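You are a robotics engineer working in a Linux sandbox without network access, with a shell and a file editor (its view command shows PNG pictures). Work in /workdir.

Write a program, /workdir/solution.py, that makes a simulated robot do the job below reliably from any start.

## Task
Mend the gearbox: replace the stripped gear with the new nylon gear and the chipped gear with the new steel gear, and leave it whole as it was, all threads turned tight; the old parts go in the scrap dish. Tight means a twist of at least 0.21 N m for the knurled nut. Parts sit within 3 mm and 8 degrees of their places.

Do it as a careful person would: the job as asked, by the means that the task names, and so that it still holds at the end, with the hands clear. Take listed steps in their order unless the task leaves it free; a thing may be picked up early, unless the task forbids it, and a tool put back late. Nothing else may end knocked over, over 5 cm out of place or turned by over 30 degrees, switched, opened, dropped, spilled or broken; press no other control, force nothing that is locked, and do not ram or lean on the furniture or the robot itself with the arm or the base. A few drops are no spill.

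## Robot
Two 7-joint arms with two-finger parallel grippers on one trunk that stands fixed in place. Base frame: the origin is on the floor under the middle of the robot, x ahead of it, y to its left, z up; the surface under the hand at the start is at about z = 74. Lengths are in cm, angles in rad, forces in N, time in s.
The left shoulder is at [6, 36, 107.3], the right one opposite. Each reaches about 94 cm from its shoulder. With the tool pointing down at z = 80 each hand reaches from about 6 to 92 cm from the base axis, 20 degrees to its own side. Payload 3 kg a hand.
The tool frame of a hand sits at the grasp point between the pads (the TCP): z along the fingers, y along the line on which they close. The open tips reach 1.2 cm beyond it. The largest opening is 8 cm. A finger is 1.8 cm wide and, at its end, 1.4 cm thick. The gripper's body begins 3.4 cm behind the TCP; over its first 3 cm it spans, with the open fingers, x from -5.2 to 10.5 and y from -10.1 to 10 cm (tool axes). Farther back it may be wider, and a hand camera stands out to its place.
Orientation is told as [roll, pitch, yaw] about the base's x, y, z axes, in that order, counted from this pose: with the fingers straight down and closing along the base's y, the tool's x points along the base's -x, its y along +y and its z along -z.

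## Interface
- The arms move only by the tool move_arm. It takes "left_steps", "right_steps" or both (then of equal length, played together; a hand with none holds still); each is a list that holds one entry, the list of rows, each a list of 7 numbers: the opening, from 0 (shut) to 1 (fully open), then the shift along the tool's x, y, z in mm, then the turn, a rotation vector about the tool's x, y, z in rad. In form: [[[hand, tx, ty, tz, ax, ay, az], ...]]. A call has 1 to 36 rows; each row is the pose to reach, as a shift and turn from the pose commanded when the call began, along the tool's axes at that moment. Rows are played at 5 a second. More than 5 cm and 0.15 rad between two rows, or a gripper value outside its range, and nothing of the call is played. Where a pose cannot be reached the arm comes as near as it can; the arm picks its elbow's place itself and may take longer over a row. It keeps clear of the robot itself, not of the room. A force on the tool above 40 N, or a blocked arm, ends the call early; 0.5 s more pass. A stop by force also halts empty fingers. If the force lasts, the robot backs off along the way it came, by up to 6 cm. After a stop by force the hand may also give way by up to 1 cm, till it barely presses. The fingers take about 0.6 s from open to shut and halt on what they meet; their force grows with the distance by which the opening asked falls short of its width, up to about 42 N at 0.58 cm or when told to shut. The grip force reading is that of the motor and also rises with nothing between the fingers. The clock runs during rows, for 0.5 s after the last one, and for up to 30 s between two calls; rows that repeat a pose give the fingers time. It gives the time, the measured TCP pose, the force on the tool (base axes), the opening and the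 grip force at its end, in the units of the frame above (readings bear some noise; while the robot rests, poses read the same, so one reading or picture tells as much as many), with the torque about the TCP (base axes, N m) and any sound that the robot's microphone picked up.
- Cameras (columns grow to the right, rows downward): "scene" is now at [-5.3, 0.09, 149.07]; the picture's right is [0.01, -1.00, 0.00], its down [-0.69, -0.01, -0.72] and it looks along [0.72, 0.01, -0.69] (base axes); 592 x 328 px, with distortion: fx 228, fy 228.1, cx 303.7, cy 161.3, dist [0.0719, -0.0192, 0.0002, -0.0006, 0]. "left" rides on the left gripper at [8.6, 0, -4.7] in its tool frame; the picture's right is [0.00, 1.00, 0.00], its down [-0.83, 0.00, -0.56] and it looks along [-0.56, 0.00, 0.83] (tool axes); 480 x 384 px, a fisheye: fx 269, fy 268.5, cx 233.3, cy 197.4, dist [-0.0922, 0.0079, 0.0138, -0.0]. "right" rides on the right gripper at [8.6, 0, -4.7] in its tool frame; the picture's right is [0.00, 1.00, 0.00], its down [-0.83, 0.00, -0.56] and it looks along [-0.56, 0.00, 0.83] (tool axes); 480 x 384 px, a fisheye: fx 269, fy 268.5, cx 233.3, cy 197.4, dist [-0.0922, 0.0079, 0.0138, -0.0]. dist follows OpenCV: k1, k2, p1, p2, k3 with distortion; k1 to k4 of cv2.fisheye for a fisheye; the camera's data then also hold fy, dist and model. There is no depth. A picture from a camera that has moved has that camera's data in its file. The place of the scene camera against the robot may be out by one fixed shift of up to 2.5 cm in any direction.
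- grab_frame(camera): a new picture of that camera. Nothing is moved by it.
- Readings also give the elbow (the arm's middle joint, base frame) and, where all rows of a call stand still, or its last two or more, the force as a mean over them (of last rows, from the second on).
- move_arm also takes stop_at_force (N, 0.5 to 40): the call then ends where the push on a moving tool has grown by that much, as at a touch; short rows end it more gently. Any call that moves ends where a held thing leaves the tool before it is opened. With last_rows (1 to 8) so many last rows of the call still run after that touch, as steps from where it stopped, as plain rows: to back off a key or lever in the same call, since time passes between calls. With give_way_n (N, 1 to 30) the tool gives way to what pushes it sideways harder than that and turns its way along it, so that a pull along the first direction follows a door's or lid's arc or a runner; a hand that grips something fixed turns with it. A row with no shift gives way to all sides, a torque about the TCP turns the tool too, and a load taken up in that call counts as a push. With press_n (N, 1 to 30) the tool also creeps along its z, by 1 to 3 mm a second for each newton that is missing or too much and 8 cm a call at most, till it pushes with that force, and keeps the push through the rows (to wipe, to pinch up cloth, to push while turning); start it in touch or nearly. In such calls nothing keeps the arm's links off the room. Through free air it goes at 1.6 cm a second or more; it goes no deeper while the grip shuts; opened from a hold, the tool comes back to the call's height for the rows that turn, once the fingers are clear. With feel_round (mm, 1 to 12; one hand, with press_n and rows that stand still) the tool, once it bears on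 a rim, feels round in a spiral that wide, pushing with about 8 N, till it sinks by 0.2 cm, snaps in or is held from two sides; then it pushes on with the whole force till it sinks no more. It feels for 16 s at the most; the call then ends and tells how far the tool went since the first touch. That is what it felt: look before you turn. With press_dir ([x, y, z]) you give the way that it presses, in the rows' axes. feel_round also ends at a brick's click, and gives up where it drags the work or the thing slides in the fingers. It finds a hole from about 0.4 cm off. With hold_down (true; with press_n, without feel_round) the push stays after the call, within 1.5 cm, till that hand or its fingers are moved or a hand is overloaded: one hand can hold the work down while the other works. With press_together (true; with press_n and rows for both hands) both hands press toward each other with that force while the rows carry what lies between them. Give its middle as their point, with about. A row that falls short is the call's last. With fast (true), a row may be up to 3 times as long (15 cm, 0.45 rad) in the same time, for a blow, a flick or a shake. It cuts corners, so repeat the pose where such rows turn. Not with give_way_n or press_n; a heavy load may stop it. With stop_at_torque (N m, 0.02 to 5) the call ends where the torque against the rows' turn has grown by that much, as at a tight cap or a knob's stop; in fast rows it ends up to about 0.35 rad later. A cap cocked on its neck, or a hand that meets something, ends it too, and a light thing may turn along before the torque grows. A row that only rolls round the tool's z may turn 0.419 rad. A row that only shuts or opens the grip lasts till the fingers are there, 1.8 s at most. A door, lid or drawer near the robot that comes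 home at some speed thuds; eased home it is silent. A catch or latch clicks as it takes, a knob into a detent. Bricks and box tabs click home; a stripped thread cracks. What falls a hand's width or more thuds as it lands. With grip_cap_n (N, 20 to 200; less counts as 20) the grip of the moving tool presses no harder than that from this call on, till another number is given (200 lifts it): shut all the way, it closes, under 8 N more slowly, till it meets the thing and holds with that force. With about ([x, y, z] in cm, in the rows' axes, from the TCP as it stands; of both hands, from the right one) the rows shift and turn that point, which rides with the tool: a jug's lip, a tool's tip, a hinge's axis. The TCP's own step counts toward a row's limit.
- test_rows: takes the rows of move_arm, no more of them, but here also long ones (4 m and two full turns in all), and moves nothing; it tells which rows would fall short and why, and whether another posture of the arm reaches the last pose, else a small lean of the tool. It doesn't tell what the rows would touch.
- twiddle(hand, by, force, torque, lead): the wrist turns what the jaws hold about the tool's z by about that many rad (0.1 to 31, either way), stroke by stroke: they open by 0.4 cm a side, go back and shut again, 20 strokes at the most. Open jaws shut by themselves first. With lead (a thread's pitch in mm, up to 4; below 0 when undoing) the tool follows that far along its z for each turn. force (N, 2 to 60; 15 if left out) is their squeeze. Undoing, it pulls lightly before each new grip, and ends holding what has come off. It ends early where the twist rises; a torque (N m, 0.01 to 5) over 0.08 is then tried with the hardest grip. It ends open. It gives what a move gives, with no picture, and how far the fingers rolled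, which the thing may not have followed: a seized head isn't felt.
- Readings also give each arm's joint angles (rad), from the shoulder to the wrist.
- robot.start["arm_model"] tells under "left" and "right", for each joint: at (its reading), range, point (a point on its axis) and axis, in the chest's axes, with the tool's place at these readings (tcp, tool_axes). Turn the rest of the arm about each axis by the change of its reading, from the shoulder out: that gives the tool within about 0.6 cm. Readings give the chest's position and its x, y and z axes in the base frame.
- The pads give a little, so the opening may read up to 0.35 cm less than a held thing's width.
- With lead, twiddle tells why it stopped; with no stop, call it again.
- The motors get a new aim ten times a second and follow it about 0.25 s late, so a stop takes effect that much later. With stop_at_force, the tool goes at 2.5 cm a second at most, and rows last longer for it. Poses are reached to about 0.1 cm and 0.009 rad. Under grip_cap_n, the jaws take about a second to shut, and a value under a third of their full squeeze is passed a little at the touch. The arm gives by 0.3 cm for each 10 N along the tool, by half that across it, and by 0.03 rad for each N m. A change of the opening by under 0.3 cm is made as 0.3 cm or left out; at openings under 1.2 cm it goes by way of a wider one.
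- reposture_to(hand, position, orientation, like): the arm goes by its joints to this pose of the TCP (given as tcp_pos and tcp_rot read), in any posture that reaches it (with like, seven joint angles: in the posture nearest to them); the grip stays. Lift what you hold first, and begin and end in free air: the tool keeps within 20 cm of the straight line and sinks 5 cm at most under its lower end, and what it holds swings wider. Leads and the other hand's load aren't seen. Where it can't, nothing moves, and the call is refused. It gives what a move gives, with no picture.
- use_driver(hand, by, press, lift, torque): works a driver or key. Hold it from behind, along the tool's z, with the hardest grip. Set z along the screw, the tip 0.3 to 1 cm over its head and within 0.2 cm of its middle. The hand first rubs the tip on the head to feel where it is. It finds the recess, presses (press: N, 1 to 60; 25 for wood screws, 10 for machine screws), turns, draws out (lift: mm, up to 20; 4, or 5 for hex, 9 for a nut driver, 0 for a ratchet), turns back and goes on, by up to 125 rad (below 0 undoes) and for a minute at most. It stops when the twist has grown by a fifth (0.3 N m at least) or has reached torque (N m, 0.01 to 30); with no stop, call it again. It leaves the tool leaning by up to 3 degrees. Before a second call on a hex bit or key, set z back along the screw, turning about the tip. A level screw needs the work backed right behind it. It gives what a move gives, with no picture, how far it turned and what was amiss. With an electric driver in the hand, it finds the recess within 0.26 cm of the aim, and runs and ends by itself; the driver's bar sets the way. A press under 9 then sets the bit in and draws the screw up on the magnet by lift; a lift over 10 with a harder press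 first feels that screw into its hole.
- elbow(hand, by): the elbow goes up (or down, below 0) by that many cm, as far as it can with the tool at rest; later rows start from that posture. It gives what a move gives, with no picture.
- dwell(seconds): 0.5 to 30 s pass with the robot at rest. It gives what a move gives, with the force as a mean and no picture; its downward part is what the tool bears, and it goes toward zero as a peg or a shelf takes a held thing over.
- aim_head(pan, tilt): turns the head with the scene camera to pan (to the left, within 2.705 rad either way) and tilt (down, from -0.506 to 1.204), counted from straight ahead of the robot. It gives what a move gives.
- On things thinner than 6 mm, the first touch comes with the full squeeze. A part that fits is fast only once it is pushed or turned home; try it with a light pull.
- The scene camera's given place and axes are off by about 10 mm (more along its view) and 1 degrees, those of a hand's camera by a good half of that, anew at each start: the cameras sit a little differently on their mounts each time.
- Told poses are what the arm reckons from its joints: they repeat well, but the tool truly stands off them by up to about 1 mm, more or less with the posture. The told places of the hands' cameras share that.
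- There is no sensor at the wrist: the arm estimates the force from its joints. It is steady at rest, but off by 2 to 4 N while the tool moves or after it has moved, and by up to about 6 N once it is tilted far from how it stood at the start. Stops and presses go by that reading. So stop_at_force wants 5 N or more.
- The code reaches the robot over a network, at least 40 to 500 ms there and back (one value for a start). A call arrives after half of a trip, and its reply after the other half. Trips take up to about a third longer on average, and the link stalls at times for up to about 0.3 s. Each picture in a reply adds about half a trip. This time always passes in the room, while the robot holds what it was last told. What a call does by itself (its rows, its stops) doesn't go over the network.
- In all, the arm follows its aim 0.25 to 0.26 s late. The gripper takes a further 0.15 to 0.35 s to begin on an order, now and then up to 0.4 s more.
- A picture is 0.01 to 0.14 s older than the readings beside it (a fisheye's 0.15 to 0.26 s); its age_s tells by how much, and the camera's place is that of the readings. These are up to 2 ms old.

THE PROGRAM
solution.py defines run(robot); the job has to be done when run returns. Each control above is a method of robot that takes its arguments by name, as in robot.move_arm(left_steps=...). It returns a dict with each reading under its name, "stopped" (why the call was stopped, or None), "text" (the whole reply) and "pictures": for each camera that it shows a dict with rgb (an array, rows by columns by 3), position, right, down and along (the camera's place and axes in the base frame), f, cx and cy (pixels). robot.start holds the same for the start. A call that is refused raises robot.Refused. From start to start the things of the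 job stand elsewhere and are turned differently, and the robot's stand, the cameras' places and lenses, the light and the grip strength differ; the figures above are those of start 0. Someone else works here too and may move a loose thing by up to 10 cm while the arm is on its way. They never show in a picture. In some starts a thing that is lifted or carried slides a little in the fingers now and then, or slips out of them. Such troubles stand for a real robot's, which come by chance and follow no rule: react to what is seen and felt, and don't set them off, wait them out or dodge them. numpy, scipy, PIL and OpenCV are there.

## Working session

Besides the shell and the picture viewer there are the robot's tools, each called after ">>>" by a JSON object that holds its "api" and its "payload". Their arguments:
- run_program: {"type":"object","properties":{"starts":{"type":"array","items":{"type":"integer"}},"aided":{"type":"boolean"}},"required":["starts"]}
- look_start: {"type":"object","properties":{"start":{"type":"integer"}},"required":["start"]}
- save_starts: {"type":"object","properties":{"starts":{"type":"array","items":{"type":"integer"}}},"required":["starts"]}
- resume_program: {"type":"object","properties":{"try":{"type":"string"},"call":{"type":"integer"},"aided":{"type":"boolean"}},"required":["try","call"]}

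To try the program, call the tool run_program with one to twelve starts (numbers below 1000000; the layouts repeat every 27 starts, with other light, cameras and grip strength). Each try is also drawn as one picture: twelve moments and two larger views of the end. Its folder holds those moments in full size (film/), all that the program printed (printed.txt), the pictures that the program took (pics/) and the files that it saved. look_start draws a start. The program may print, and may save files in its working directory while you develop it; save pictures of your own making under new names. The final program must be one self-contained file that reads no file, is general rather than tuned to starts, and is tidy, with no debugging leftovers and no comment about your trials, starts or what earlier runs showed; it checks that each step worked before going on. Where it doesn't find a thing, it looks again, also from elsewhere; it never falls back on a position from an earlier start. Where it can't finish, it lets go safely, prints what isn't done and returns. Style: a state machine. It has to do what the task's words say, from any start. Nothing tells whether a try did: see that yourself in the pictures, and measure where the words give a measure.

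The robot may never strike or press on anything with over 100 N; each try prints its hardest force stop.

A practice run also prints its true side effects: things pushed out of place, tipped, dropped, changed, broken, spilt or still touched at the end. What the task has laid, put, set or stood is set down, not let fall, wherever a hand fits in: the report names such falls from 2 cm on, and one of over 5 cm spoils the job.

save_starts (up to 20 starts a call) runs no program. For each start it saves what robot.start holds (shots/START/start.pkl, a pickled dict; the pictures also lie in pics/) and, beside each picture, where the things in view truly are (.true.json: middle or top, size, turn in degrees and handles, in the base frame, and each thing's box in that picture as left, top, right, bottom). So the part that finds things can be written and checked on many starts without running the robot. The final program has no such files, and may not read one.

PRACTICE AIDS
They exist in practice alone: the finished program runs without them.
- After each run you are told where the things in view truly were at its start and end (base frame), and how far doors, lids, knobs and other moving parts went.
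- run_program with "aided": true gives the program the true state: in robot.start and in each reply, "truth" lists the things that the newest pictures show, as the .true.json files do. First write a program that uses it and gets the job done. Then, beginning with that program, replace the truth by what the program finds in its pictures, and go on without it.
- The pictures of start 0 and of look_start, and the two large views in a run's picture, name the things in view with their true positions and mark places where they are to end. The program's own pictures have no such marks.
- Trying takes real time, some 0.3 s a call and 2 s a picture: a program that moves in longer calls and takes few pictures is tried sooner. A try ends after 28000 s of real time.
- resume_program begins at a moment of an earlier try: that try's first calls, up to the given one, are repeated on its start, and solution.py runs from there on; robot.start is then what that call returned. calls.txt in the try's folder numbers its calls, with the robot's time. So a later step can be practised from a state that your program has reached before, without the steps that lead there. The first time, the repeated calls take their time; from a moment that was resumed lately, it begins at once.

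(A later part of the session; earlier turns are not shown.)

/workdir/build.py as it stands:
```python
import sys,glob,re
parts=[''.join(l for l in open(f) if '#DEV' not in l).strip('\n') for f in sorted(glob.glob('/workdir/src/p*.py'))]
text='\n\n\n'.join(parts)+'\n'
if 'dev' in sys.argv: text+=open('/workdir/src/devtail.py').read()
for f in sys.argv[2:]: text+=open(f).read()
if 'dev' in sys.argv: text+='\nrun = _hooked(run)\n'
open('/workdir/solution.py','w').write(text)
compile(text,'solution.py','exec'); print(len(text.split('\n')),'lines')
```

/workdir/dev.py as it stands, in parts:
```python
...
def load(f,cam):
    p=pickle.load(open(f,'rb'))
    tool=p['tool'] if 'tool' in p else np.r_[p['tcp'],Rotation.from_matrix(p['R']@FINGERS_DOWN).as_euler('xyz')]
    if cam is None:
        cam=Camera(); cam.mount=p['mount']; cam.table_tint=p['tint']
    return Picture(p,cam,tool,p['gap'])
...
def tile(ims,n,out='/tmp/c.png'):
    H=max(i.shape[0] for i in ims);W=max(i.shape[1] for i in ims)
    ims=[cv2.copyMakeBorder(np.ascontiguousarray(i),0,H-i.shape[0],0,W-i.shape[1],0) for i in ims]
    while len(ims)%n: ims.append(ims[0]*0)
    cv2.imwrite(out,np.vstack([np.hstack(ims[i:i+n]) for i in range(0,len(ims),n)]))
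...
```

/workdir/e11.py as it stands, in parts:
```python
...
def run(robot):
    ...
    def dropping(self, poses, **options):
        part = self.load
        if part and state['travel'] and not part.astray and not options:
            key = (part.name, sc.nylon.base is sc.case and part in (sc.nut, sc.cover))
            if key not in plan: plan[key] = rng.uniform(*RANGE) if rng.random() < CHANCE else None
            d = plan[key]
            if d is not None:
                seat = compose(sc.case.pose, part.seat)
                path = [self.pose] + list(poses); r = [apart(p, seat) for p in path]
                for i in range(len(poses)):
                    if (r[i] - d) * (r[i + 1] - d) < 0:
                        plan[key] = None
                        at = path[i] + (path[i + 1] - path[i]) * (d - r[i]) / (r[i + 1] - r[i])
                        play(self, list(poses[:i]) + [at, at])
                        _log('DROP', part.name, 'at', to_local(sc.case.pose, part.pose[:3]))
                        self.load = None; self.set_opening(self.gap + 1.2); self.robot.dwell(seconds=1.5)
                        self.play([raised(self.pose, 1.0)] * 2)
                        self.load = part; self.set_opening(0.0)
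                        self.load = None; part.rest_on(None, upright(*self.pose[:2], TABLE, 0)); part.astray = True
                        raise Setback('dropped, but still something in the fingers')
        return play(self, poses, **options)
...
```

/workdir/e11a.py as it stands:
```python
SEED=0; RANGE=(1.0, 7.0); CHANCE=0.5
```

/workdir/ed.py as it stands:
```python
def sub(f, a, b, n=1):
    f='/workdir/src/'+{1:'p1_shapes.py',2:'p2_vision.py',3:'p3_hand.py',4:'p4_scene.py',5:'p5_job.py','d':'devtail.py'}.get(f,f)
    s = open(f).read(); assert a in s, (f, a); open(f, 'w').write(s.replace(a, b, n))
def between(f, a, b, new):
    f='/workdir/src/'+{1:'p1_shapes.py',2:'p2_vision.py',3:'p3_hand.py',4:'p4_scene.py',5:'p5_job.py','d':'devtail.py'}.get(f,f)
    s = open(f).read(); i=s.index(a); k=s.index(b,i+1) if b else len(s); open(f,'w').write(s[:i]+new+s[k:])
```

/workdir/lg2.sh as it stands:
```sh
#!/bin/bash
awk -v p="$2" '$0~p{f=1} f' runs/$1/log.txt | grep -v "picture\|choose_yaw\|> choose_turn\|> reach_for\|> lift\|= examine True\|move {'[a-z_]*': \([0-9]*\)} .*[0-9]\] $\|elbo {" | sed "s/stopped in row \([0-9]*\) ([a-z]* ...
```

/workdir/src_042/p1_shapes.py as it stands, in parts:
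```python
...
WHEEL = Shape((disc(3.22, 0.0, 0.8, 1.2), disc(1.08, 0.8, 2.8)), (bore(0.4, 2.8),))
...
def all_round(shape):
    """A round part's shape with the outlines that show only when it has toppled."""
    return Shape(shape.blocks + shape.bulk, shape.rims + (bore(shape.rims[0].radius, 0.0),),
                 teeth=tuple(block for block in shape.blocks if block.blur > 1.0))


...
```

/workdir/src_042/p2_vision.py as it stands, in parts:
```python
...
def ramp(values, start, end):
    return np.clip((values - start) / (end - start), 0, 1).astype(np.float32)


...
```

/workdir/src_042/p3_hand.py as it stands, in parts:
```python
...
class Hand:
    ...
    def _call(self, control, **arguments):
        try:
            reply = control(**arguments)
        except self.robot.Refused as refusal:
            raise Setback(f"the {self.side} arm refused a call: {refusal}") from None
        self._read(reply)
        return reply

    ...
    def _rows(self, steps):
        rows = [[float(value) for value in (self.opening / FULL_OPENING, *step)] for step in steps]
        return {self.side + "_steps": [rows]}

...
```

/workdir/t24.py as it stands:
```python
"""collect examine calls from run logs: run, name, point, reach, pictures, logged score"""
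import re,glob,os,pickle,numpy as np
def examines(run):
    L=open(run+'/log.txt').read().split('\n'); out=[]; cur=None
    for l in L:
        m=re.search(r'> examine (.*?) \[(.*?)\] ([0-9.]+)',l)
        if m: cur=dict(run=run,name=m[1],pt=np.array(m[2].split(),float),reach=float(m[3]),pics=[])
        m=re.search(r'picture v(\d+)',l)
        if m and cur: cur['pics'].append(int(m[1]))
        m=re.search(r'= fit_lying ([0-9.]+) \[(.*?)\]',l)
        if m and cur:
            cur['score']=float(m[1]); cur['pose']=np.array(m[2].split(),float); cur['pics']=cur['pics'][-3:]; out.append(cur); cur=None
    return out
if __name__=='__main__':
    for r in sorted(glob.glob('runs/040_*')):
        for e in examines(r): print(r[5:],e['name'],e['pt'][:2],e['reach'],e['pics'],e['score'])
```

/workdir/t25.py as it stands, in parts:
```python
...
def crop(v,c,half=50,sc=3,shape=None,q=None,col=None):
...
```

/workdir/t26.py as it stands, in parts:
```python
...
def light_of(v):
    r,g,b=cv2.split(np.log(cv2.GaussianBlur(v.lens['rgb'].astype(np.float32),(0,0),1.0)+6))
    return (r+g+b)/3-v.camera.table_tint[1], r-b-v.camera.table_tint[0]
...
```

View /workdir/runs/042_start107/film.png

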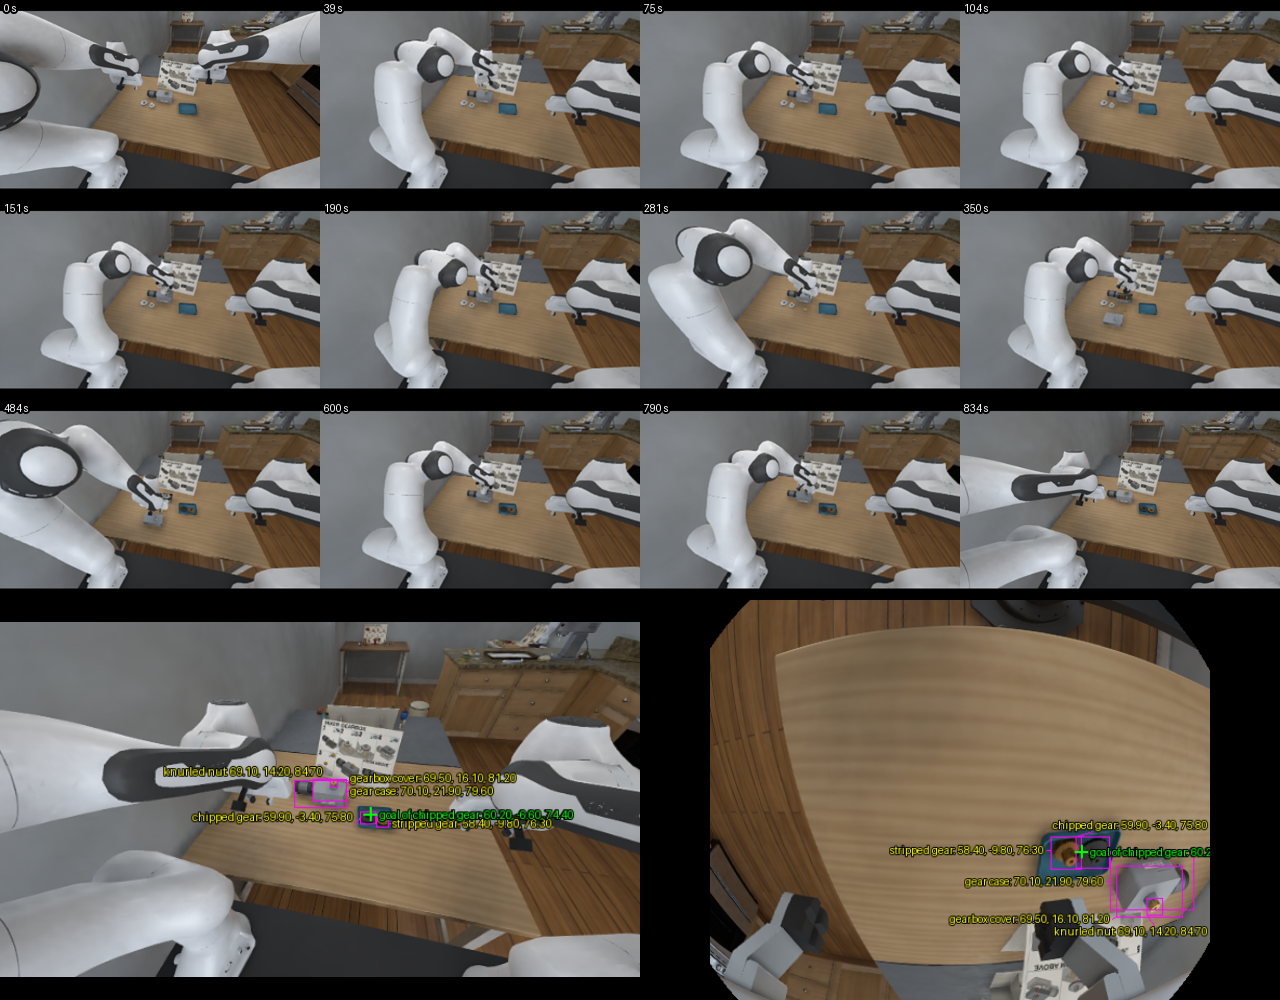

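```bash
cd /workdir; ls runs/042_start107; grep -n -B3 -A6 "left the tool" runs/042_start107/calls.txt | cut -c1-260
```

```text
calls.txt
film
film.png
pics
printed.txt
solution.py
```

```bash
cd /workdir && cat > /tmp/p.py <<'EOF'
from ed import *
sub(3,'''        part = self.load
        if part and self.gap < 0.4 * self.load_width:''','''        part = self.load
        if part and stopped and "left the tool" in stopped:
            self._call(self.robot.move_arm, **self._rows([np.zeros(6)] * 5))  # let the fingers finish shutting
        if part and self.gap < 0.4 * self.load_width:''')
EOF
python3 /tmp/p.py; python3 build.py dev e11a.py e11.py
```

```text
1902 lines
```

>>> {"api": "run_program", "payload": {"starts": [1,3,21,7], "aided": true}}

```text
start 1: the program ran to its end; ended at 1253 s after 641 calls; force stops 5, the hardest at 43 N; side effects: none; picture: runs/043_start1/film.png
truly, at the start (base frame, cm): gear case middle [69.2, -6.1, 79.6], turned -113.0 degrees; nylon gear middle [58.7, 15.2, 75.9], turned -125.0 degrees; steel gear middle [67.5, 23.9, 75.4], turned -85.0 degrees; gearbox cover middle [66.6, -11.3, 81.2], turned -113.0 degrees; knurled nut middle [65.5, -12.9, 84.7], turned -113.0 degrees; scrap top [68.0, -33.0, 74.4], turned -90.0 degrees; scrap dish middle [68.0, -33.0, 75.1], turned -90.0 degrees
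truly, at the end (base frame, cm): gear case middle [69.2, -6.1, 79.6], turned -113.0 degrees; steel gear middle [65.5, -12.8, 80.1], turned -119.0 degrees; gearbox cover middle [66.5, -11.2, 81.2], turned -113.0 degrees; knurled nut middle [56.5, -9.2, 74.9], turned -34.0 degrees; stripped gear middle [70.9, -35.4, 76.3], turned 18.0 degrees; chipped gear middle [64.7, -33.1, 75.8], turned -134.0 degrees; scrap top [68.0, -33.0, 74.4], turned -90.0 degrees; scrap dish middle [68.0, -33.0, 75.1], turned -90.0 degrees
REMOVE_COVER: the cover slipped out of the fingers
SCRAP_STRIPPED_GEAR: the stripped gear slipped out of the fingers
FIT_NYLON_GEAR: the nylon gear slipped out of the fingers
FIT_STEEL_GEAR: the steel gear slipped out of the fingers
FIT_COVER: the cover slipped out of the fingers
START_NUT: the knurled nut slipped out of the fingers
START_NUT: the right hand didn't get to its aim: stopped in row 2 (right hand): the force on the tool passed its limit at 41 N (the readings are from after the stop); the commanded pose is now the measured one
START_NUT: the right hand didn't get to its aim: stopped in row 2 (right hand): the force on the tool passed its limit at 43 N (the readings are from after the stop); the commanded pose is now the measured one
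START_NUT: the right hand didn't get to its aim: stopped in row 3 (right hand): the force on the tool passed its limit at 40 N (the readings are from after the stop); the commanded pose is now the measured one
START_NUT: the right hand didn't get to its aim: stopped in row 3 (right hand): the force on the tool passed its limit at 40 N (the readings are from after the stop); the commanded pose is now the measured one
START_NUT: the right hand didn't get to its aim: stopped in row 3 (right hand): the force on the tool passed its limit at 40 N (the readings are from after the stop); the commanded pose is now the measured one
Not done: START_NUT, TIGHTEN_NUT, CHECK_SCRAP

start 3: the program ran to its end; ended at 1579 s after 747 calls; force stops 0; side effects: none; picture: runs/043_start3/film.png
truly, at the start (base frame, cm): gear case middle [77.0, 11.5, 79.6], turned -127.0 degrees; nylon gear middle [53.0, 13.5, 75.9], turned -130.0 degrees; steel gear middle [72.8, 29.2, 75.4], turned -105.0 degrees; gearbox cover middle [73.1, 7.2, 81.2], turned -127.0 degrees; knurled nut middle [71.7, 5.9, 84.7], turned -127.0 degrees; scrap top [69.7, -17.6, 74.4], turned -125.0 degrees; scrap dish middle [69.7, -17.6, 75.1], turned -125.0 degrees
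truly, at the end (base frame, cm): gear case middle [76.9, 11.5, 79.6], turned -128.0 degrees; nylon gear middle [74.3, 9.5, 78.9], turned -21.0 degrees; steel gear middle [71.6, 6.0, 80.1], turned -45.0 degrees; gearbox cover middle [54.3, 29.5, 76.6], turned -153.0 degrees; knurled nut middle [57.1, -2.0, 74.9], turned -38.0 degrees; stripped gear middle [71.4, -21.3, 76.3], turned 147.0 degrees; chipped gear middle [67.3, -15.9, 75.8], turned 149.0 degrees; scrap top [69.7, -17.6, 74.4], turned -125.0 degrees
SCRAP_CHIPPED_GEAR: the chipped gear slipped out of the fingers
SCRAP_STRIPPED_GEAR: the stripped gear slipped out of the fingers
FIT_NYLON_GEAR: the nylon gear slipped out of the fingers
FIT_STEEL_GEAR: the steel gear slipped out of the fingers
FIT_COVER: the cover slipped out of the fingers
START_NUT: can't get a steady look at the gear case
START_NUT: can't get a steady look at the gear case
START_NUT: can't get a steady look at the gear case
START_NUT: can't get a steady look at the gear case
START_NUT: can't get a steady look at the gear case
START_NUT: can't get a steady look at the gear case
Not done: START_NUT, TIGHTEN_NUT, CHECK_SCRAP

start 21: the program ran to its end; ended at 1622 s after 820 calls; force stops 0; side effects: none; picture: runs/043_start21/film.png
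truly, at the start (base frame, cm): gear case middle [69.8, -11.0, 79.6], turned -130.0 degrees; nylon gear middle [55.8, 12.3, 75.9], turned -121.0 degrees; steel gear middle [71.2, 23.5, 75.4], turned -93.0 degrees; gearbox cover middle [65.7, -15.1, 81.2], turned -130.0 degrees; knurled nut middle [64.3, -16.3, 84.7], turned -130.0 degrees; scrap top [63.0, -33.0, 74.4], turned -90.0 degrees; scrap dish middle [63.0, -33.0, 75.1], turned -90.0 degrees
truly, at the end (base frame, cm): gear case middle [69.7, -11.0, 79.6], turned -130.0 degrees; nylon gear middle [67.1, -13.0, 78.9], turned -123.0 degrees; steel gear middle [64.2, -16.4, 80.1], turned -160.0 degrees; gearbox cover middle [65.7, -15.1, 81.2], turned -130.0 degrees; knurled nut middle [64.2, -16.4, 84.7], turned 96.0 degrees; stripped gear middle [65.9, -35.2, 76.3], turned -169.0 degrees; chipped gear middle [59.8, -33.0, 75.8], turned -146.0 degrees; scrap top [63.0, -33.0, 74.4], turned -90.0 degrees; scrap dish middle [63.0, -33.0, 75.1], turned -90.0 degrees
REMOVE_NUT: the knurled nut slipped out of the fingers
SCRAP_STRIPPED_GEAR: the stripped gear slipped out of the fingers
FIT_NYLON_GEAR: the nylon gear slipped out of the fingers
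FIT_COVER: the cover slipped out of the fingers
START_NUT: the knurled nut slipped out of the fingers
START_NUT: the knurled nut slipped out of the fingers
START_NUT: the knurled nut slipped out of the fingers
The nut has taken a twist of 0.40 N m.
The gearbox is mended.

start 7: the program ran to its end; ended at 1461 s after 617 calls; force stops 1, the hardest at 40 N; side effects: gb chipped gear was dropped, not set down; picture: runs/043_start7/film.png
truly, at the start (base frame, cm): gear case middle [56.1, -1.0, 79.6], turned -124.0 degrees; nylon gear middle [65.2, 21.7, 75.9], turned -61.0 degrees; steel gear middle [54.3, 30.0, 75.4], turned -102.0 degrees; gearbox cover middle [52.5, -5.5, 81.2], turned -124.0 degrees; knurled nut middle [51.2, -6.9, 84.7], turned -124.0 degrees; scrap top [63.0, -28.0, 74.4], turned -90.0 degrees; scrap dish middle [63.0, -28.0, 75.1], turned -90.0 degrees; leaflet middle [92.5, 1.2, 87.3], turned -99.0 degrees
truly, at the end (base frame, cm): gear case middle [56.1, -1.0, 79.6], turned -124.0 degrees; nylon gear middle [65.2, 21.7, 75.9], turned -61.0 degrees; steel gear middle [54.3, 30.0, 75.4], turned -102.0 degrees; gearbox cover middle [42.9, -45.6, 76.6], turned -131.0 degrees; knurled nut middle [70.1, -10.9, 74.9], turned 113.0 degrees; stripped gear middle [53.7, -3.2, 78.9], turned -124.0 degrees; chipped gear middle [50.1, -9.4, 80.1], turned 123.0 degrees; scrap top [63.0, -28.0, 74.4], turned -90.0 degrees; scrap dish middle [63.0, -28.0, 75.1], turned -90.0 degrees
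REMOVE_NUT: the knurled nut slipped out of the fingers
REMOVE_COVER: the cover slipped out of the fingers
REMOVE_COVER: the fingers missed the cover
SCRAP_CHIPPED_GEAR: the chipped gear slipped out of the fingers
SCRAP_CHIPPED_GEAR: can't find the chipped gear
SCRAP_CHIPPED_GEAR: can't find the chipped gear
SCRAP_CHIPPED_GEAR: can't find the chipped gear
SCRAP_CHIPPED_GEAR: can't find the chipped gear
SCRAP_CHIPPED_GEAR: can't find the chipped gear
Not done: SCRAP_CHIPPED_GEAR, SCRAP_STRIPPED_GEAR, FIT_NYLON_GEAR, FIT_STEEL_GEAR, FIT_COVER, START_NUT, TIGHTEN_NUT, CHECK_SCRAP
```

```bash
cd /workdir; echo == 3; awk '/DROP cover/{f=1} f' runs/043_start3/log.txt | grep -v "move {'[a-z_]*': [0-9]*} " | cut -c1-200 | sed 's/ \+/ /g' | head -40; echo == 7;  awk '/DROP chipped/{f=1} f' runs/043_start7/log.txt | grep -v "move {'[a-z_]*': [0-9]*} " | cut -c1-200 | sed 's/ \+/ /g' | head -50; grep -n "passed its limit" runs/043_start7/log.txt | cut -c1-250
```

```text
== 3
 DROP cover at [-0.82 -4.07 12.56]
 SETBACK the cover slipped out of the fingers
 > find_astray cover
 #571 picture v126 left
 #573 picture v127 left
 #575 picture v128 left
 = sightings [array([72., 17., 74., 0., 0., 0.]), array([78., -3., 74., 0., 0., 0.])]
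 = sightings [array([72., 18., 74., 0., 0., 0.]), array([66., 10., 74., 0., 0., 0.])]
 = sightings [array([71., -6., 74., 0., 0., 0.]), array([70., 15., 74., 0., 0., 0.]), array([64., 1., 74., 0., 0., 0.])]
 > examine cover [66. 10. 74. 0. 0. 0.] 5.0
 #577 picture v129 left
 #579 picture v130 left
 #581 picture v131 left
 = fit_lying 0.74 [70.17 7.9 79.85 0.58 0. -2.26] 15 seeds
 #583 picture v132 left
 #585 picture v133 left
 #587 picture v134 left
 = fit_lying 0.72 [70.26 7.85 80.03 0.61 0. -2.25] 6 seeds
 = examine True
 is cover on None [70.26 7.85 80.03 0.61 -0.01 -2.24] ERR [ 1.26 -0.98 3.93] tilt 0.61 yaw -0.214 
 > rescue cover
 > choose_grip left cover
 test_rows every row is in reach
 = choose_grip Grip(pose=array([68.19, 9.52, 84.32, -0.01, -0.22, -0.67]), width=3.56, lean=np.float64(0.39269908169872414), flaw=np.float64(0.0))
 #591 1319.2 move {'left_steps': 22, 'stop_at_force': 8} [67.72, 9.95, 87.21] [-0.008, -0.22, -0.665] F [0.5, 0.5, 1.8] Tz -0.03 g 5.2 0.0 E [27, 26, 130] 
 #592 1321.9 move {'left_steps': 10, 'stop_at_force': 8} [68.16, 9.51, 84.33] [-0.007, -0.225, -0.665] F [-0.1, 0.9, 2.0] Tz 0.0 g 5.2 0.1 E [28, 25, 128] 
 #594 1329.3 move {'left_steps': 24, 'stop_at_force': 20} [68.12, 9.52, 91.38] [-0.005, -0.227, -0.665] F [1.2, -1.3, -4.4] Tz -0.03 g 3.48 42.8 E [26, 26, 132] 
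 #595 1331.7 move {'left_steps': 8, 'stop_at_force': 20} [68.23, 9.54, 93.69] [-0.007, -0.223, -0.673] F [-0.2, 0.8, -3.9] Tz -0.14 g 3.48 43.4 E [25, 26, 132] 
 = free_spot [52.58 28.7 74. 0. 0. -2.24]
 test_rows every row is in reach
 #601 1343.7 move {'left_steps': 24, 'stop_at_force': 6} [52.6, 28.68, 79.14] [-0.002, 0.389, -1.354] F [1.0, 0.8, -0.6] Tz 0.01 g 3.48 43.0 E [24, 27, 133] stopped in row 13 (left hand): the force 
 > find_astray cover
 #606 picture v135 left
 #608 picture v136 left
 #610 picture v137 left
 = rise_on_pin 0.15000000000000005
 is cover on gear case [71.58 5.99 78.75 0. 0. -2.23] ERR [ 19.11 -22.91 4.75] tilt 0.00 yaw 0.436 
 > fit_cover
 = fit_cover State.START_NUT
 > start_nut
== 7
 DROP chipped gear at [ 1.38 2.75 12.61]
 SETBACK the chipped gear slipped out of the fingers
 > find_astray chipped gear
 #286 picture v061 right
 #288 picture v062 right
 #290 picture v063 right
 = sightings []
 = sightings []
 = sightings []
 > examine chipped gear [52.64 -9.69 74. 0. 0. 0. ] 9.0
 #292 picture v064 right
 #294 picture v065 right
 #296 picture v066 right
 = fit_lying 0.45 [ 50.92 -10.26 77.59 0.84 0. -1.3 ] 46 seeds
 = examine False
 #298 picture v067 right
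 #300 picture v068 right
 #302 picture v069 right
 #305 picture v070 left
 #307 picture v071 left
 #309 picture v072 right
 #311 picture v073 right
 = sightings [array([23., 27., 74., 0., 0., 0.]), array([24., 15., 74., 0., 0., 0.]), array([ 81., -16., 74., 0., 0., 0.])]
 = sightings [array([ 81., -16., 74., 0., 0., 0.]), array([23., 30., 74., 0., 0., 0.])]
 = sightings [array([ 81., -16., 74., 0., 0., 0.]), array([86., 20., 74., 0., 0., 0.])]
 = sightings [array([ 98., -29., 74., 0., 0., 0.]), array([ 92., -24., 74., 0., 0., 0.]), array([ 81., -16., 74., 0., 0., 0.])]
 = sightings [array([86., 20., 74., 0., 0., 0.]), array([84., 13., 74., 0., 0., 0.]), array([23., 26., 74., 0., 0., 0.])]
 = sightings [array([ 81., -16., 74., 0., 0., 0.])]
 = sightings [array([86., 20., 74., 0., 0., 0.]), array([ 81., -16., 74., 0., 0., 0.]), array([24., 2., 74., 0., 0., 0.])]
 > examine chipped gear [ 81. -16. 74. 0. 0. 0.] 0.0
 #313 picture v074 right
 #315 picture v075 right
 #317 picture v076 right
 = fit_lying 0.51 [ 79.71 -14.51 75.25 0.95 0. 1.41] 1 seeds
 = examine False
 > examine chipped gear [24. 2. 74. 0. 0. 0.] 0.0
 #320 picture v077 right
 #322 picture v078 right
 #324 picture v079 right
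 = fit_lying 0.2 [21.76 3.34 77.4 1.03 0. -2.77] 1 seeds
 = examine False
 > examine chipped gear [24. 15. 74. 0. 0. 0.] 0.0
 #326 picture v080 right
 #328 picture v081 right
 #330 picture v082 right
 = fit_lying 0.25 [22.3 16.54 76.81 1.78 0. -1.83] 1 seeds
 = examine False
 > examine chipped gear [84. 13. 74. 0. 0. 0.] 0.0
 #332 723.8 elbo {'by': 15} [34.76, -30.92, 104.16] [-0.007, -0.003, 0.0] F [-0.3, 3.0, 0.1] Tz 0.03 g 7.97 0.0 E [-11, -42, 135] right hand out of reach, approached as far as the arm can: row 1
 > look_at left steel gear
285:   #213 459.3 move {'right_steps': 3} [47.78, -14.46, 82.34] [0.143, 0.112, 1.037] F [-1.4, 0.9, 3.4] Tz 0.23 g 4.34 0.0 E [21, -28, 135] stopped in row 1 (right hand): the force on the tool passed its limit at 40 N (the readings are from after t
```

```bash
cd /workdir && awk '/DROP knurled/{f=1} f' runs/043_start1/log.txt | sed "s/ \+/ /g; s/np.float64//g; s/array//g; s/\[ /[/g; s/'[a-z]*_steps': //; s/(the readings.*//" | cut -c1-230 | head -90
```

```text
 DROP knurled nut at [0.03 -5.74 12.29]
 #589 1171.1 move {3} [60.11, -10.65, 87.77] [0.001, -0.002, 0.274] F [-0.9, 0.4, 0.1] Tz -0.16 g 4.13 0.0 E [26, -31, 133] heard: thud
 #591 1174.1 move {2} [60.12, -10.62, 88.76] [0.001, -0.002, 0.274] F [-1.8, -0.2, -1.0] Tz -0.16 g 4.13 0.1 E [26, -31, 133] 
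 #592 1175.7 move {3} [60.12, -10.62, 88.77] [0.001, -0.002, 0.274] F [-2.0, -0.2, -1.1] Tz -0.18 g 0.0 21.8 E [26, -31, 133] 
 SETBACK the knurled nut slipped out of the fingers
 #593 1177.0 move {3} [60.11, -10.62, 88.77] [0.001, -0.002, 0.274] F [-1.9, -0.2, -1.1] Tz -0.18 g 1.3 0.1 E [26, -31, 133] 
 #594 1178.2 move {3} [60.12, -10.67, 92.81] [0.001, -0.002, 0.274] F [-2.1, 0.2, -0.6] Tz -0.15 g 1.3 0.0 E [24, -31, 134] 
 > find_astray knurled nut
 #595 1179.3 move {3} [60.18, -10.63, 93.99] [0.002, -0.002, 0.44] F [-1.6, -1.3, 0.2] Tz -0.11 g 7.98 0.0 E [23, -32, 135] 
 #596 picture v145 right
 #597 1181.8 move {9} [60.15, -10.59, 93.97] [-0.002, 0.003, 1.337] F [-1.6, -0.9, -0.3] Tz 0.03 g 7.98 0.2 E [24, -33, 134] 
 #598 picture v146 right
 #599 1185.7 move {16} [60.19, -10.63, 94.01] [0.002, 0.002, -0.461] F [-1.8, 0.1, -1.5] Tz -0.16 g 7.98 0.1 E [22, -30, 135] 
 #600 picture v147 right
 = sightings [([57., -9., 74., 0., 0., 0.])]
 = sightings [([57., -9., 74., 0., 0., 0.])]
 = sightings [([57., -9., 74., 0., 0., 0.])]
 > examine knurled nut [57. -9. 74. 0. 0. 0.] 0.0
 #601 1188.5 move {10} [56.92, -8.98, 85.53] [-0.004, 0.003, 0.483] F [-1.7, -0.8, 0.3] Tz -0.09 g 7.98 0.1 E [26, -30, 133] 
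 #602 picture v148 right
 #603 1191.3 move {11} [56.98, -8.97, 85.47] [0.0, -0.002, 1.386] F [-1.7, -0.2, 1.0] Tz -0.04 g 7.98 0.0 E [27, -32, 132] 
 #604 picture v149 right
 #605 1195.8 move {19} [57.04, -8.99, 85.49] [0.004, 0.002, -0.412] F [-1.3, -1.5, 0.8] Tz -0.1 g 7.98 0.0 E [25, -29, 133] 
 #606 picture v150 right
 = fit_lying 0.92 [56.57 -9.24 73.92 0.04 0. -0.9 ] 1 seeds
 = examine True
 is knurled nut on None [56.57 -9.24 74. 0. 0. -0.9 ] ERR [0.07 -0.04 0. ] tilt 0.00 
 > start_nut
 > look_at right gear case
 #607 1200.2 move {10} [65.45, -12.91, 95.14] [0.0, 0.0, 0.375] F [-3.1, -0.2, 0.1] Tz -0.03 g 7.98 0.0 E [26, -32, 133] 
 #608 picture v151 right
 = track True gear case on None [65.44 -12.9 74. 0. 0. -1.99] ERR [-0.04 -0.07 0. ] tilt 0.00 yaw -0.014 sup [0.81] 
 > pick right knurled nut
 > reach_for right knurled nut
 = choose_yaw 0.4867094420691449
 > look_at right knurled nut 0.4867094420691449
 #609 1202.8 move {8} [56.53, -9.28, 85.45] [-0.003, 0.003, 0.484] F [-2.2, -0.4, 0.2] Tz -0.02 g 7.98 0.0 E [26, -31, 133] 
 #610 picture v152 right
 = track True knurled nut on None [56.4 -9.34 74. 0. 0. -0.9 ] ERR [-0.1 -0.14 0. ] tilt 0.00 sup [0.94] 
 = choose_yaw 0.4866577475149601
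 #611 1205.5 move {9} [56.42, -9.34, 79.54] [-0.003, 0.003, 0.484] F [-2.4, -1.2, 1.1] Tz -0.12 g 4.18 0.1 E [29, -30, 130] 
 #612 1206.7 move {3} [56.61, -9.34, 78.58] [-0.016, -0.017, 0.483] F [-4.3, -2.0, 13.8] Tz -0.08 g 4.18 0.1 E [29, -29, 129] 
 #613 1207.6 move {2} [56.6, -9.36, 78.56] [-0.019, -0.01, 0.482] F [-3.9, -6.0, 25.4] Tz -0.15 g 4.18 0.1 E [29, -29, 129] 
 #614 1208.6 move {2} [56.75, -9.43, 78.56] [-0.021, -0.014, 0.478] F [-2.6, -0.3, -0.1] Tz -0.01 g 4.18 0.1 E [29, -29, 129] stopped in row 2 (right hand): the force on the tool passed its limit at 41 N 
 SETBACK the right hand didn't get to its aim: stopped in row 2 (right hand): the force on the tool passed its limit at 41 N 
 > start_nut
 > look_at right gear case
 #615 1211.8 move {13} [65.44, -12.82, 94.99] [0.009, 0.004, 0.374] F [-1.8, -0.1, -0.6] Tz -0.07 g 4.18 0.0 E [26, -32, 133] 
 #616 picture v153 right
 = track True gear case on None [65.45 -12.92 74. 0. 0. -1.99] ERR [-0.03 -0.08 0. ] tilt 0.00 yaw -0.017 sup [0.82] 
 > pick right knurled nut
 > reach_for right knurled nut
 = choose_yaw 0.4866577475149601
 > look_at right knurled nut 0.4866577475149601
 #617 1214.6 move {8} [56.37, -9.35, 85.56] [-0.005, 0.0, 0.489] F [-2.6, -0.4, -0.5] Tz 0.13 g 7.98 0.1 E [25, -30, 133] 
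 #618 picture v154 right
 = track True knurled nut on None [56.47 -9.3 74. 0. 0. -0.9 ] ERR [-0.03 -0.1 0. ] tilt 0.00 sup [0.93] 
 = choose_yaw 0.4865505075378615
 #619 1217.1 move {8} [56.48, -9.34, 79.43] [0.003, 0.0, 0.489] F [-3.3, 0.3, 1.3] Tz -0.08 g 4.18 0.1 E [29, -29, 130] 
 #620 1218.3 move {3} [56.69, -9.32, 78.55] [-0.023, -0.012, 0.482] F [-3.1, -2.4, 13.7] Tz 0.02 g 4.18 0.1 E [29, -29, 129] 
 #621 1219.2 move {2} [56.68, -9.29, 78.6] [-0.014, -0.009, 0.48] F [-2.8, -3.9, 25.2] Tz -0.07 g 4.18 0.2 E [29, -29, 129] 
 #622 1220.3 move {2} [56.91, -9.46, 78.52] [-0.026, -0.016, 0.478] F [-2.3, -2.1, 0.9] Tz -0.03 g 4.18 0.0 E [29, -29, 130] stopped in row 2 (right hand): the force on the tool passed its limit at 43 N 
 SETBACK the right hand didn't get to its aim: stopped in row 2 (right hand): the force on the tool passed its limit at 43 N 
 > start_nut
 > look_at right gear case
 #623 1223.5 move {13} [65.42, -12.86, 95.01] [0.006, 0.005, 0.375] F [-2.8, 0.7, -0.8] Tz 0.01 g 4.18 0.1 E [26, -32, 133] 
 #624 picture v155 right
 = track True gear case on None [65.48 -12.94 74. 0. 0. -1.99] ERR [-0.01 -0.11 0. ] tilt 0.00 yaw -0.016 sup [0.83] 
 > pick right knurled nut
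 > reach_for right knurled nut
 = choose_yaw 0.4865505075378615
 > look_at right knurled nut 0.4865505075378615
 #625 1226.1 move {8} [56.39, -9.22, 85.57] [0.0, -0.002, 0.483] F [-1.8, -0.2, 0.3] Tz -0.01 g 7.98 0.1 E [25, -30, 133] 
 #626 picture v156 right
 = track True knurled nut on None [56.45 -9.35 74. 0. 0. -0.9 ] ERR [-0.05 -0.15 0. ] tilt 0.00 sup [0.93] 
 = choose_yaw 0.48606866990135983
 #627 1228.6 move {8} [56.44, -9.35, 79.4] [0.0, -0.002, 0.493] F [-1.8, 0.2, 1.6] Tz -0.13 g 4.18 0.0 E [28, -29, 130] 
 #628 1229.6 move {3} [56.48, -9.3, 78.78] [0.004, 0.004, 0.481] F [-2.7, -0.1, -0.1] Tz -0.05 g 4.18 0.0 E [29, -29, 130] stopped in row 3 (right hand): the force on the tool passed its limit at 40 N 
 SETBACK the right hand didn't get to its aim: stopped in row 3 (right hand): the force on the tool passed its limit at 40 N 
 > start_nut
 > look_at right gear case
 #629 1232.8 move {13} [65.44, -12.93, 95.0] [0.0, 0.002, 0.372] F [-2.6, -0.5, 0.6] Tz 0.08 g 4.18 0.1 E [26, -31, 133] 
 #630 picture v157 right
 = track True gear case on None [65.49 -12.9 74. 0. 0. -1.99] ERR [0.01 -0.06 0. ] tilt 0.00 yaw -0.016 sup [0.83] 
 > pick right knurled nut
 > reach_for right knurled nut
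 = choose_yaw 0.48606866990135983
 > look_at right knurled nut 0.48606866990135983
 #631 1235.4 move {8} [56.48, -9.33, 85.48] [-0.002, 0.002, 0.487] F [-1.5, 0.2, -0.9] Tz 0.06 g 7.98 0.0 E [25, -30, 133] 
 #632 picture v158 right
```

```bash
cd /workdir && cat > t34.py <<'EOF'
from t25 import *
from t26b import light_of
ims=[]
for run,k,n in (('043_start7',64,'chipped gear'),('040_start3',24,'chipped gear'),('040_start16',55,'chipped gear')):
    e=[e for e in examines('runs/'+run) if e['pics'][0]==k][0]
    t=tr(f'runs/{run}/v{k:03d}.pkl',n); print(t,e['pose'])
    vs=[load(f'runs/{run}/v{j:03d}.pkl',None) for j in e['pics']]
    for v in vs[:2]: L,W=light_of(v); v.colours['L']=ramp(L,-1.8,0.2)*v.colours['grey']
    ims+=[crop(v,t['centre'],half=66,sc=2,shape=all_round(WHEEL),q=e['pose']) for v in vs]+[crop(v,t['centre'],half=66,sc=2,col='L') for v in vs[:2]]
tile(ims,5)
EOF
sed -n 1,6p t26.py > t26b.py; python3 t34.py; sed -n 262,290p runs/043_start7/log.txt | sed "s/ \+/ /g; s/np.float64//g; s/array//g; s/\[ /[/g; s/'[a-z]*_steps': //; s/(the readings.*//" | cut -c1-200
```

```text
{'name': 'chipped gear', 'centre': [50.1, -9.4, 80.1], 'size': [6.7, 6.7, 2.8], 'yaw': 123.0, 'tilt': 90, 'foot_top_z': [75.4, 84.7]} [ 50.92 -10.26  77.59   0.84   0.    -1.3 ]
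{'name': 'chipped gear', 'centre': [66.4, 4.5, 80.0], 'size': [6.7, 6.7, 2.8], 'yaw': -137.0, 'tilt': 0, 'foot_top_z': [78.6, 81.4]} [66.42  4.46 78.52  0.01  0.   -2.63]
{'name': 'chipped gear', 'centre': [65.8, 3.2, 75.8], 'size': [6.7, 6.7, 2.8], 'yaw': -80.0, 'tilt': 138, 'foot_top_z': [72.3, 79.2]} [64.86  3.17 76.77  2.42  0.    1.66]
 #197 425.6 move {9} [47.02, -15.99, 94.08] [0.002, -0.005, 1.354] F [-0.1, 2.8, -0.4] Tz 0.05 g 7.99 0.0 E [12, -33, 139] 
 #198 picture v036 right
 #199 429.6 move {16} [47.04, -16.04, 93.96] [-0.005, -0.002, -0.443] F [-1.0, 2.3, 0.3] Tz 0.03 g 7.99 0.1 E [12, -33, 139] 
 #200 picture v037 right
 = fit_lying 0.73 [48.58 -12.34 77.69 0.56 0. -0.38] 12 seeds
 #201 435.4 move {9} [47.71, -14.44, 96.32] [0.003, 0.0, 0.473] F [0.1, 1.3, -0.7] Tz 0.03 g 7.99 0.0 E [11, -33, 139] 
 #202 picture v038 right
 #203 438.1 move {9} [47.76, -14.46, 96.34] [-0.002, -0.002, 1.379] F [0.0, 1.0, 0.7] Tz 0.02 g 7.99 0.1 E [11, -33, 139] 
 #204 picture v039 right
 #205 442.1 move {16} [47.75, -14.48, 96.31] [-0.002, 0.003, -0.427] F [-1.6, 1.5, 0.4] Tz 0.07 g 7.99 0.1 E [11, -33, 139] 
 #206 picture v040 right
 = fit_lying 0.71 [48.46 -12.34 77.73 0.56 0. -0.34] 4 seeds
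 = examine True
 is cover on None [48.46 -12.34 77.73 -0.15 0.54 -2.2 ] ERR [0.63 1.39 3.83] tilt 0.58 yaw 0.082 
 > rescue cover
 > choose_grip right cover
 test_rows every row is in reach
 = choose_grip Grip(pose=([47.82, -14.45, 82.17, 0.13, 0.11, 1.03]), width=3.56, lean=(0.6544984694978736), flaw=(0.0))
 #208 448.1 move {13} [48.25, -14.36, 92.45] [-0.002, 0.002, 1.03] F [0.5, 1.2, -1.6] Tz 0.03 g 5.19 0.0 E [14, -32, 139] 
 #209 449.3 move {3} [48.37, -14.35, 92.39] [0.133, 0.108, 1.028] F [-1.1, 1.8, 0.4] Tz 0.13 g 5.19 0.1 E [16, -31, 138] 
 #210 454.7 move {24, 'stop_at_force': 8} [48.35, -14.39, 85.43] [0.128, 0.115, 1.028] F [-1.3, 2.3, 2.0] Tz 0.22 g 5.19 0.0 E [20, -29, 136] 
 #211 455.5 move {1, 'stop_at_force': 8} [48.36, -14.4, 85.06] [0.128, 0.115, 1.028] F [-0.9, 2.0, 1.3] Tz 0.21 g 5.19 0.1 E [20, -29, 136] 
 #212 458.1 move {10, 'stop_at_force': 8} [47.79, -14.41, 82.32] [0.133, 0.106, 1.029] F [-0.7, 2.1, 2.8] Tz 0.24 g 5.19 0.2 E [21, -28, 135] 
 #213 459.3 move {3} [47.78, -14.46, 82.34] [0.143, 0.112, 1.037] F [-1.4, 0.9, 3.4] Tz 0.23 g 4.34 0.0 E [21, -28, 135] stopped in row 1 (right hand): the force on the tool passed its limit at 40 N 
 SETBACK the fingers missed the cover
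 #214 460.9 move {3} [47.77, -14.47, 82.33] [0.141, 0.114, 1.035] F [-0.6, 1.7, -0.1] Tz 0.25 g 5.64 0.1 E [21, -28, 135] 
 #215 462.1 move {3} [47.77, -14.46, 86.32] [0.14, 0.11, 1.035] F [-0.3, 2.5, -0.7] Tz 0.03 g 5.64 0.1 E [19, -29, 137] 
 > find_astray cover
 #216 464.1 move {7} [48.36, -12.35, 94.06] [0.004, -0.004, 0.508] F [-1.8, 3.2, -1.1] Tz 0.22 g 7.99 0.0 E [14, -32, 139] 
```

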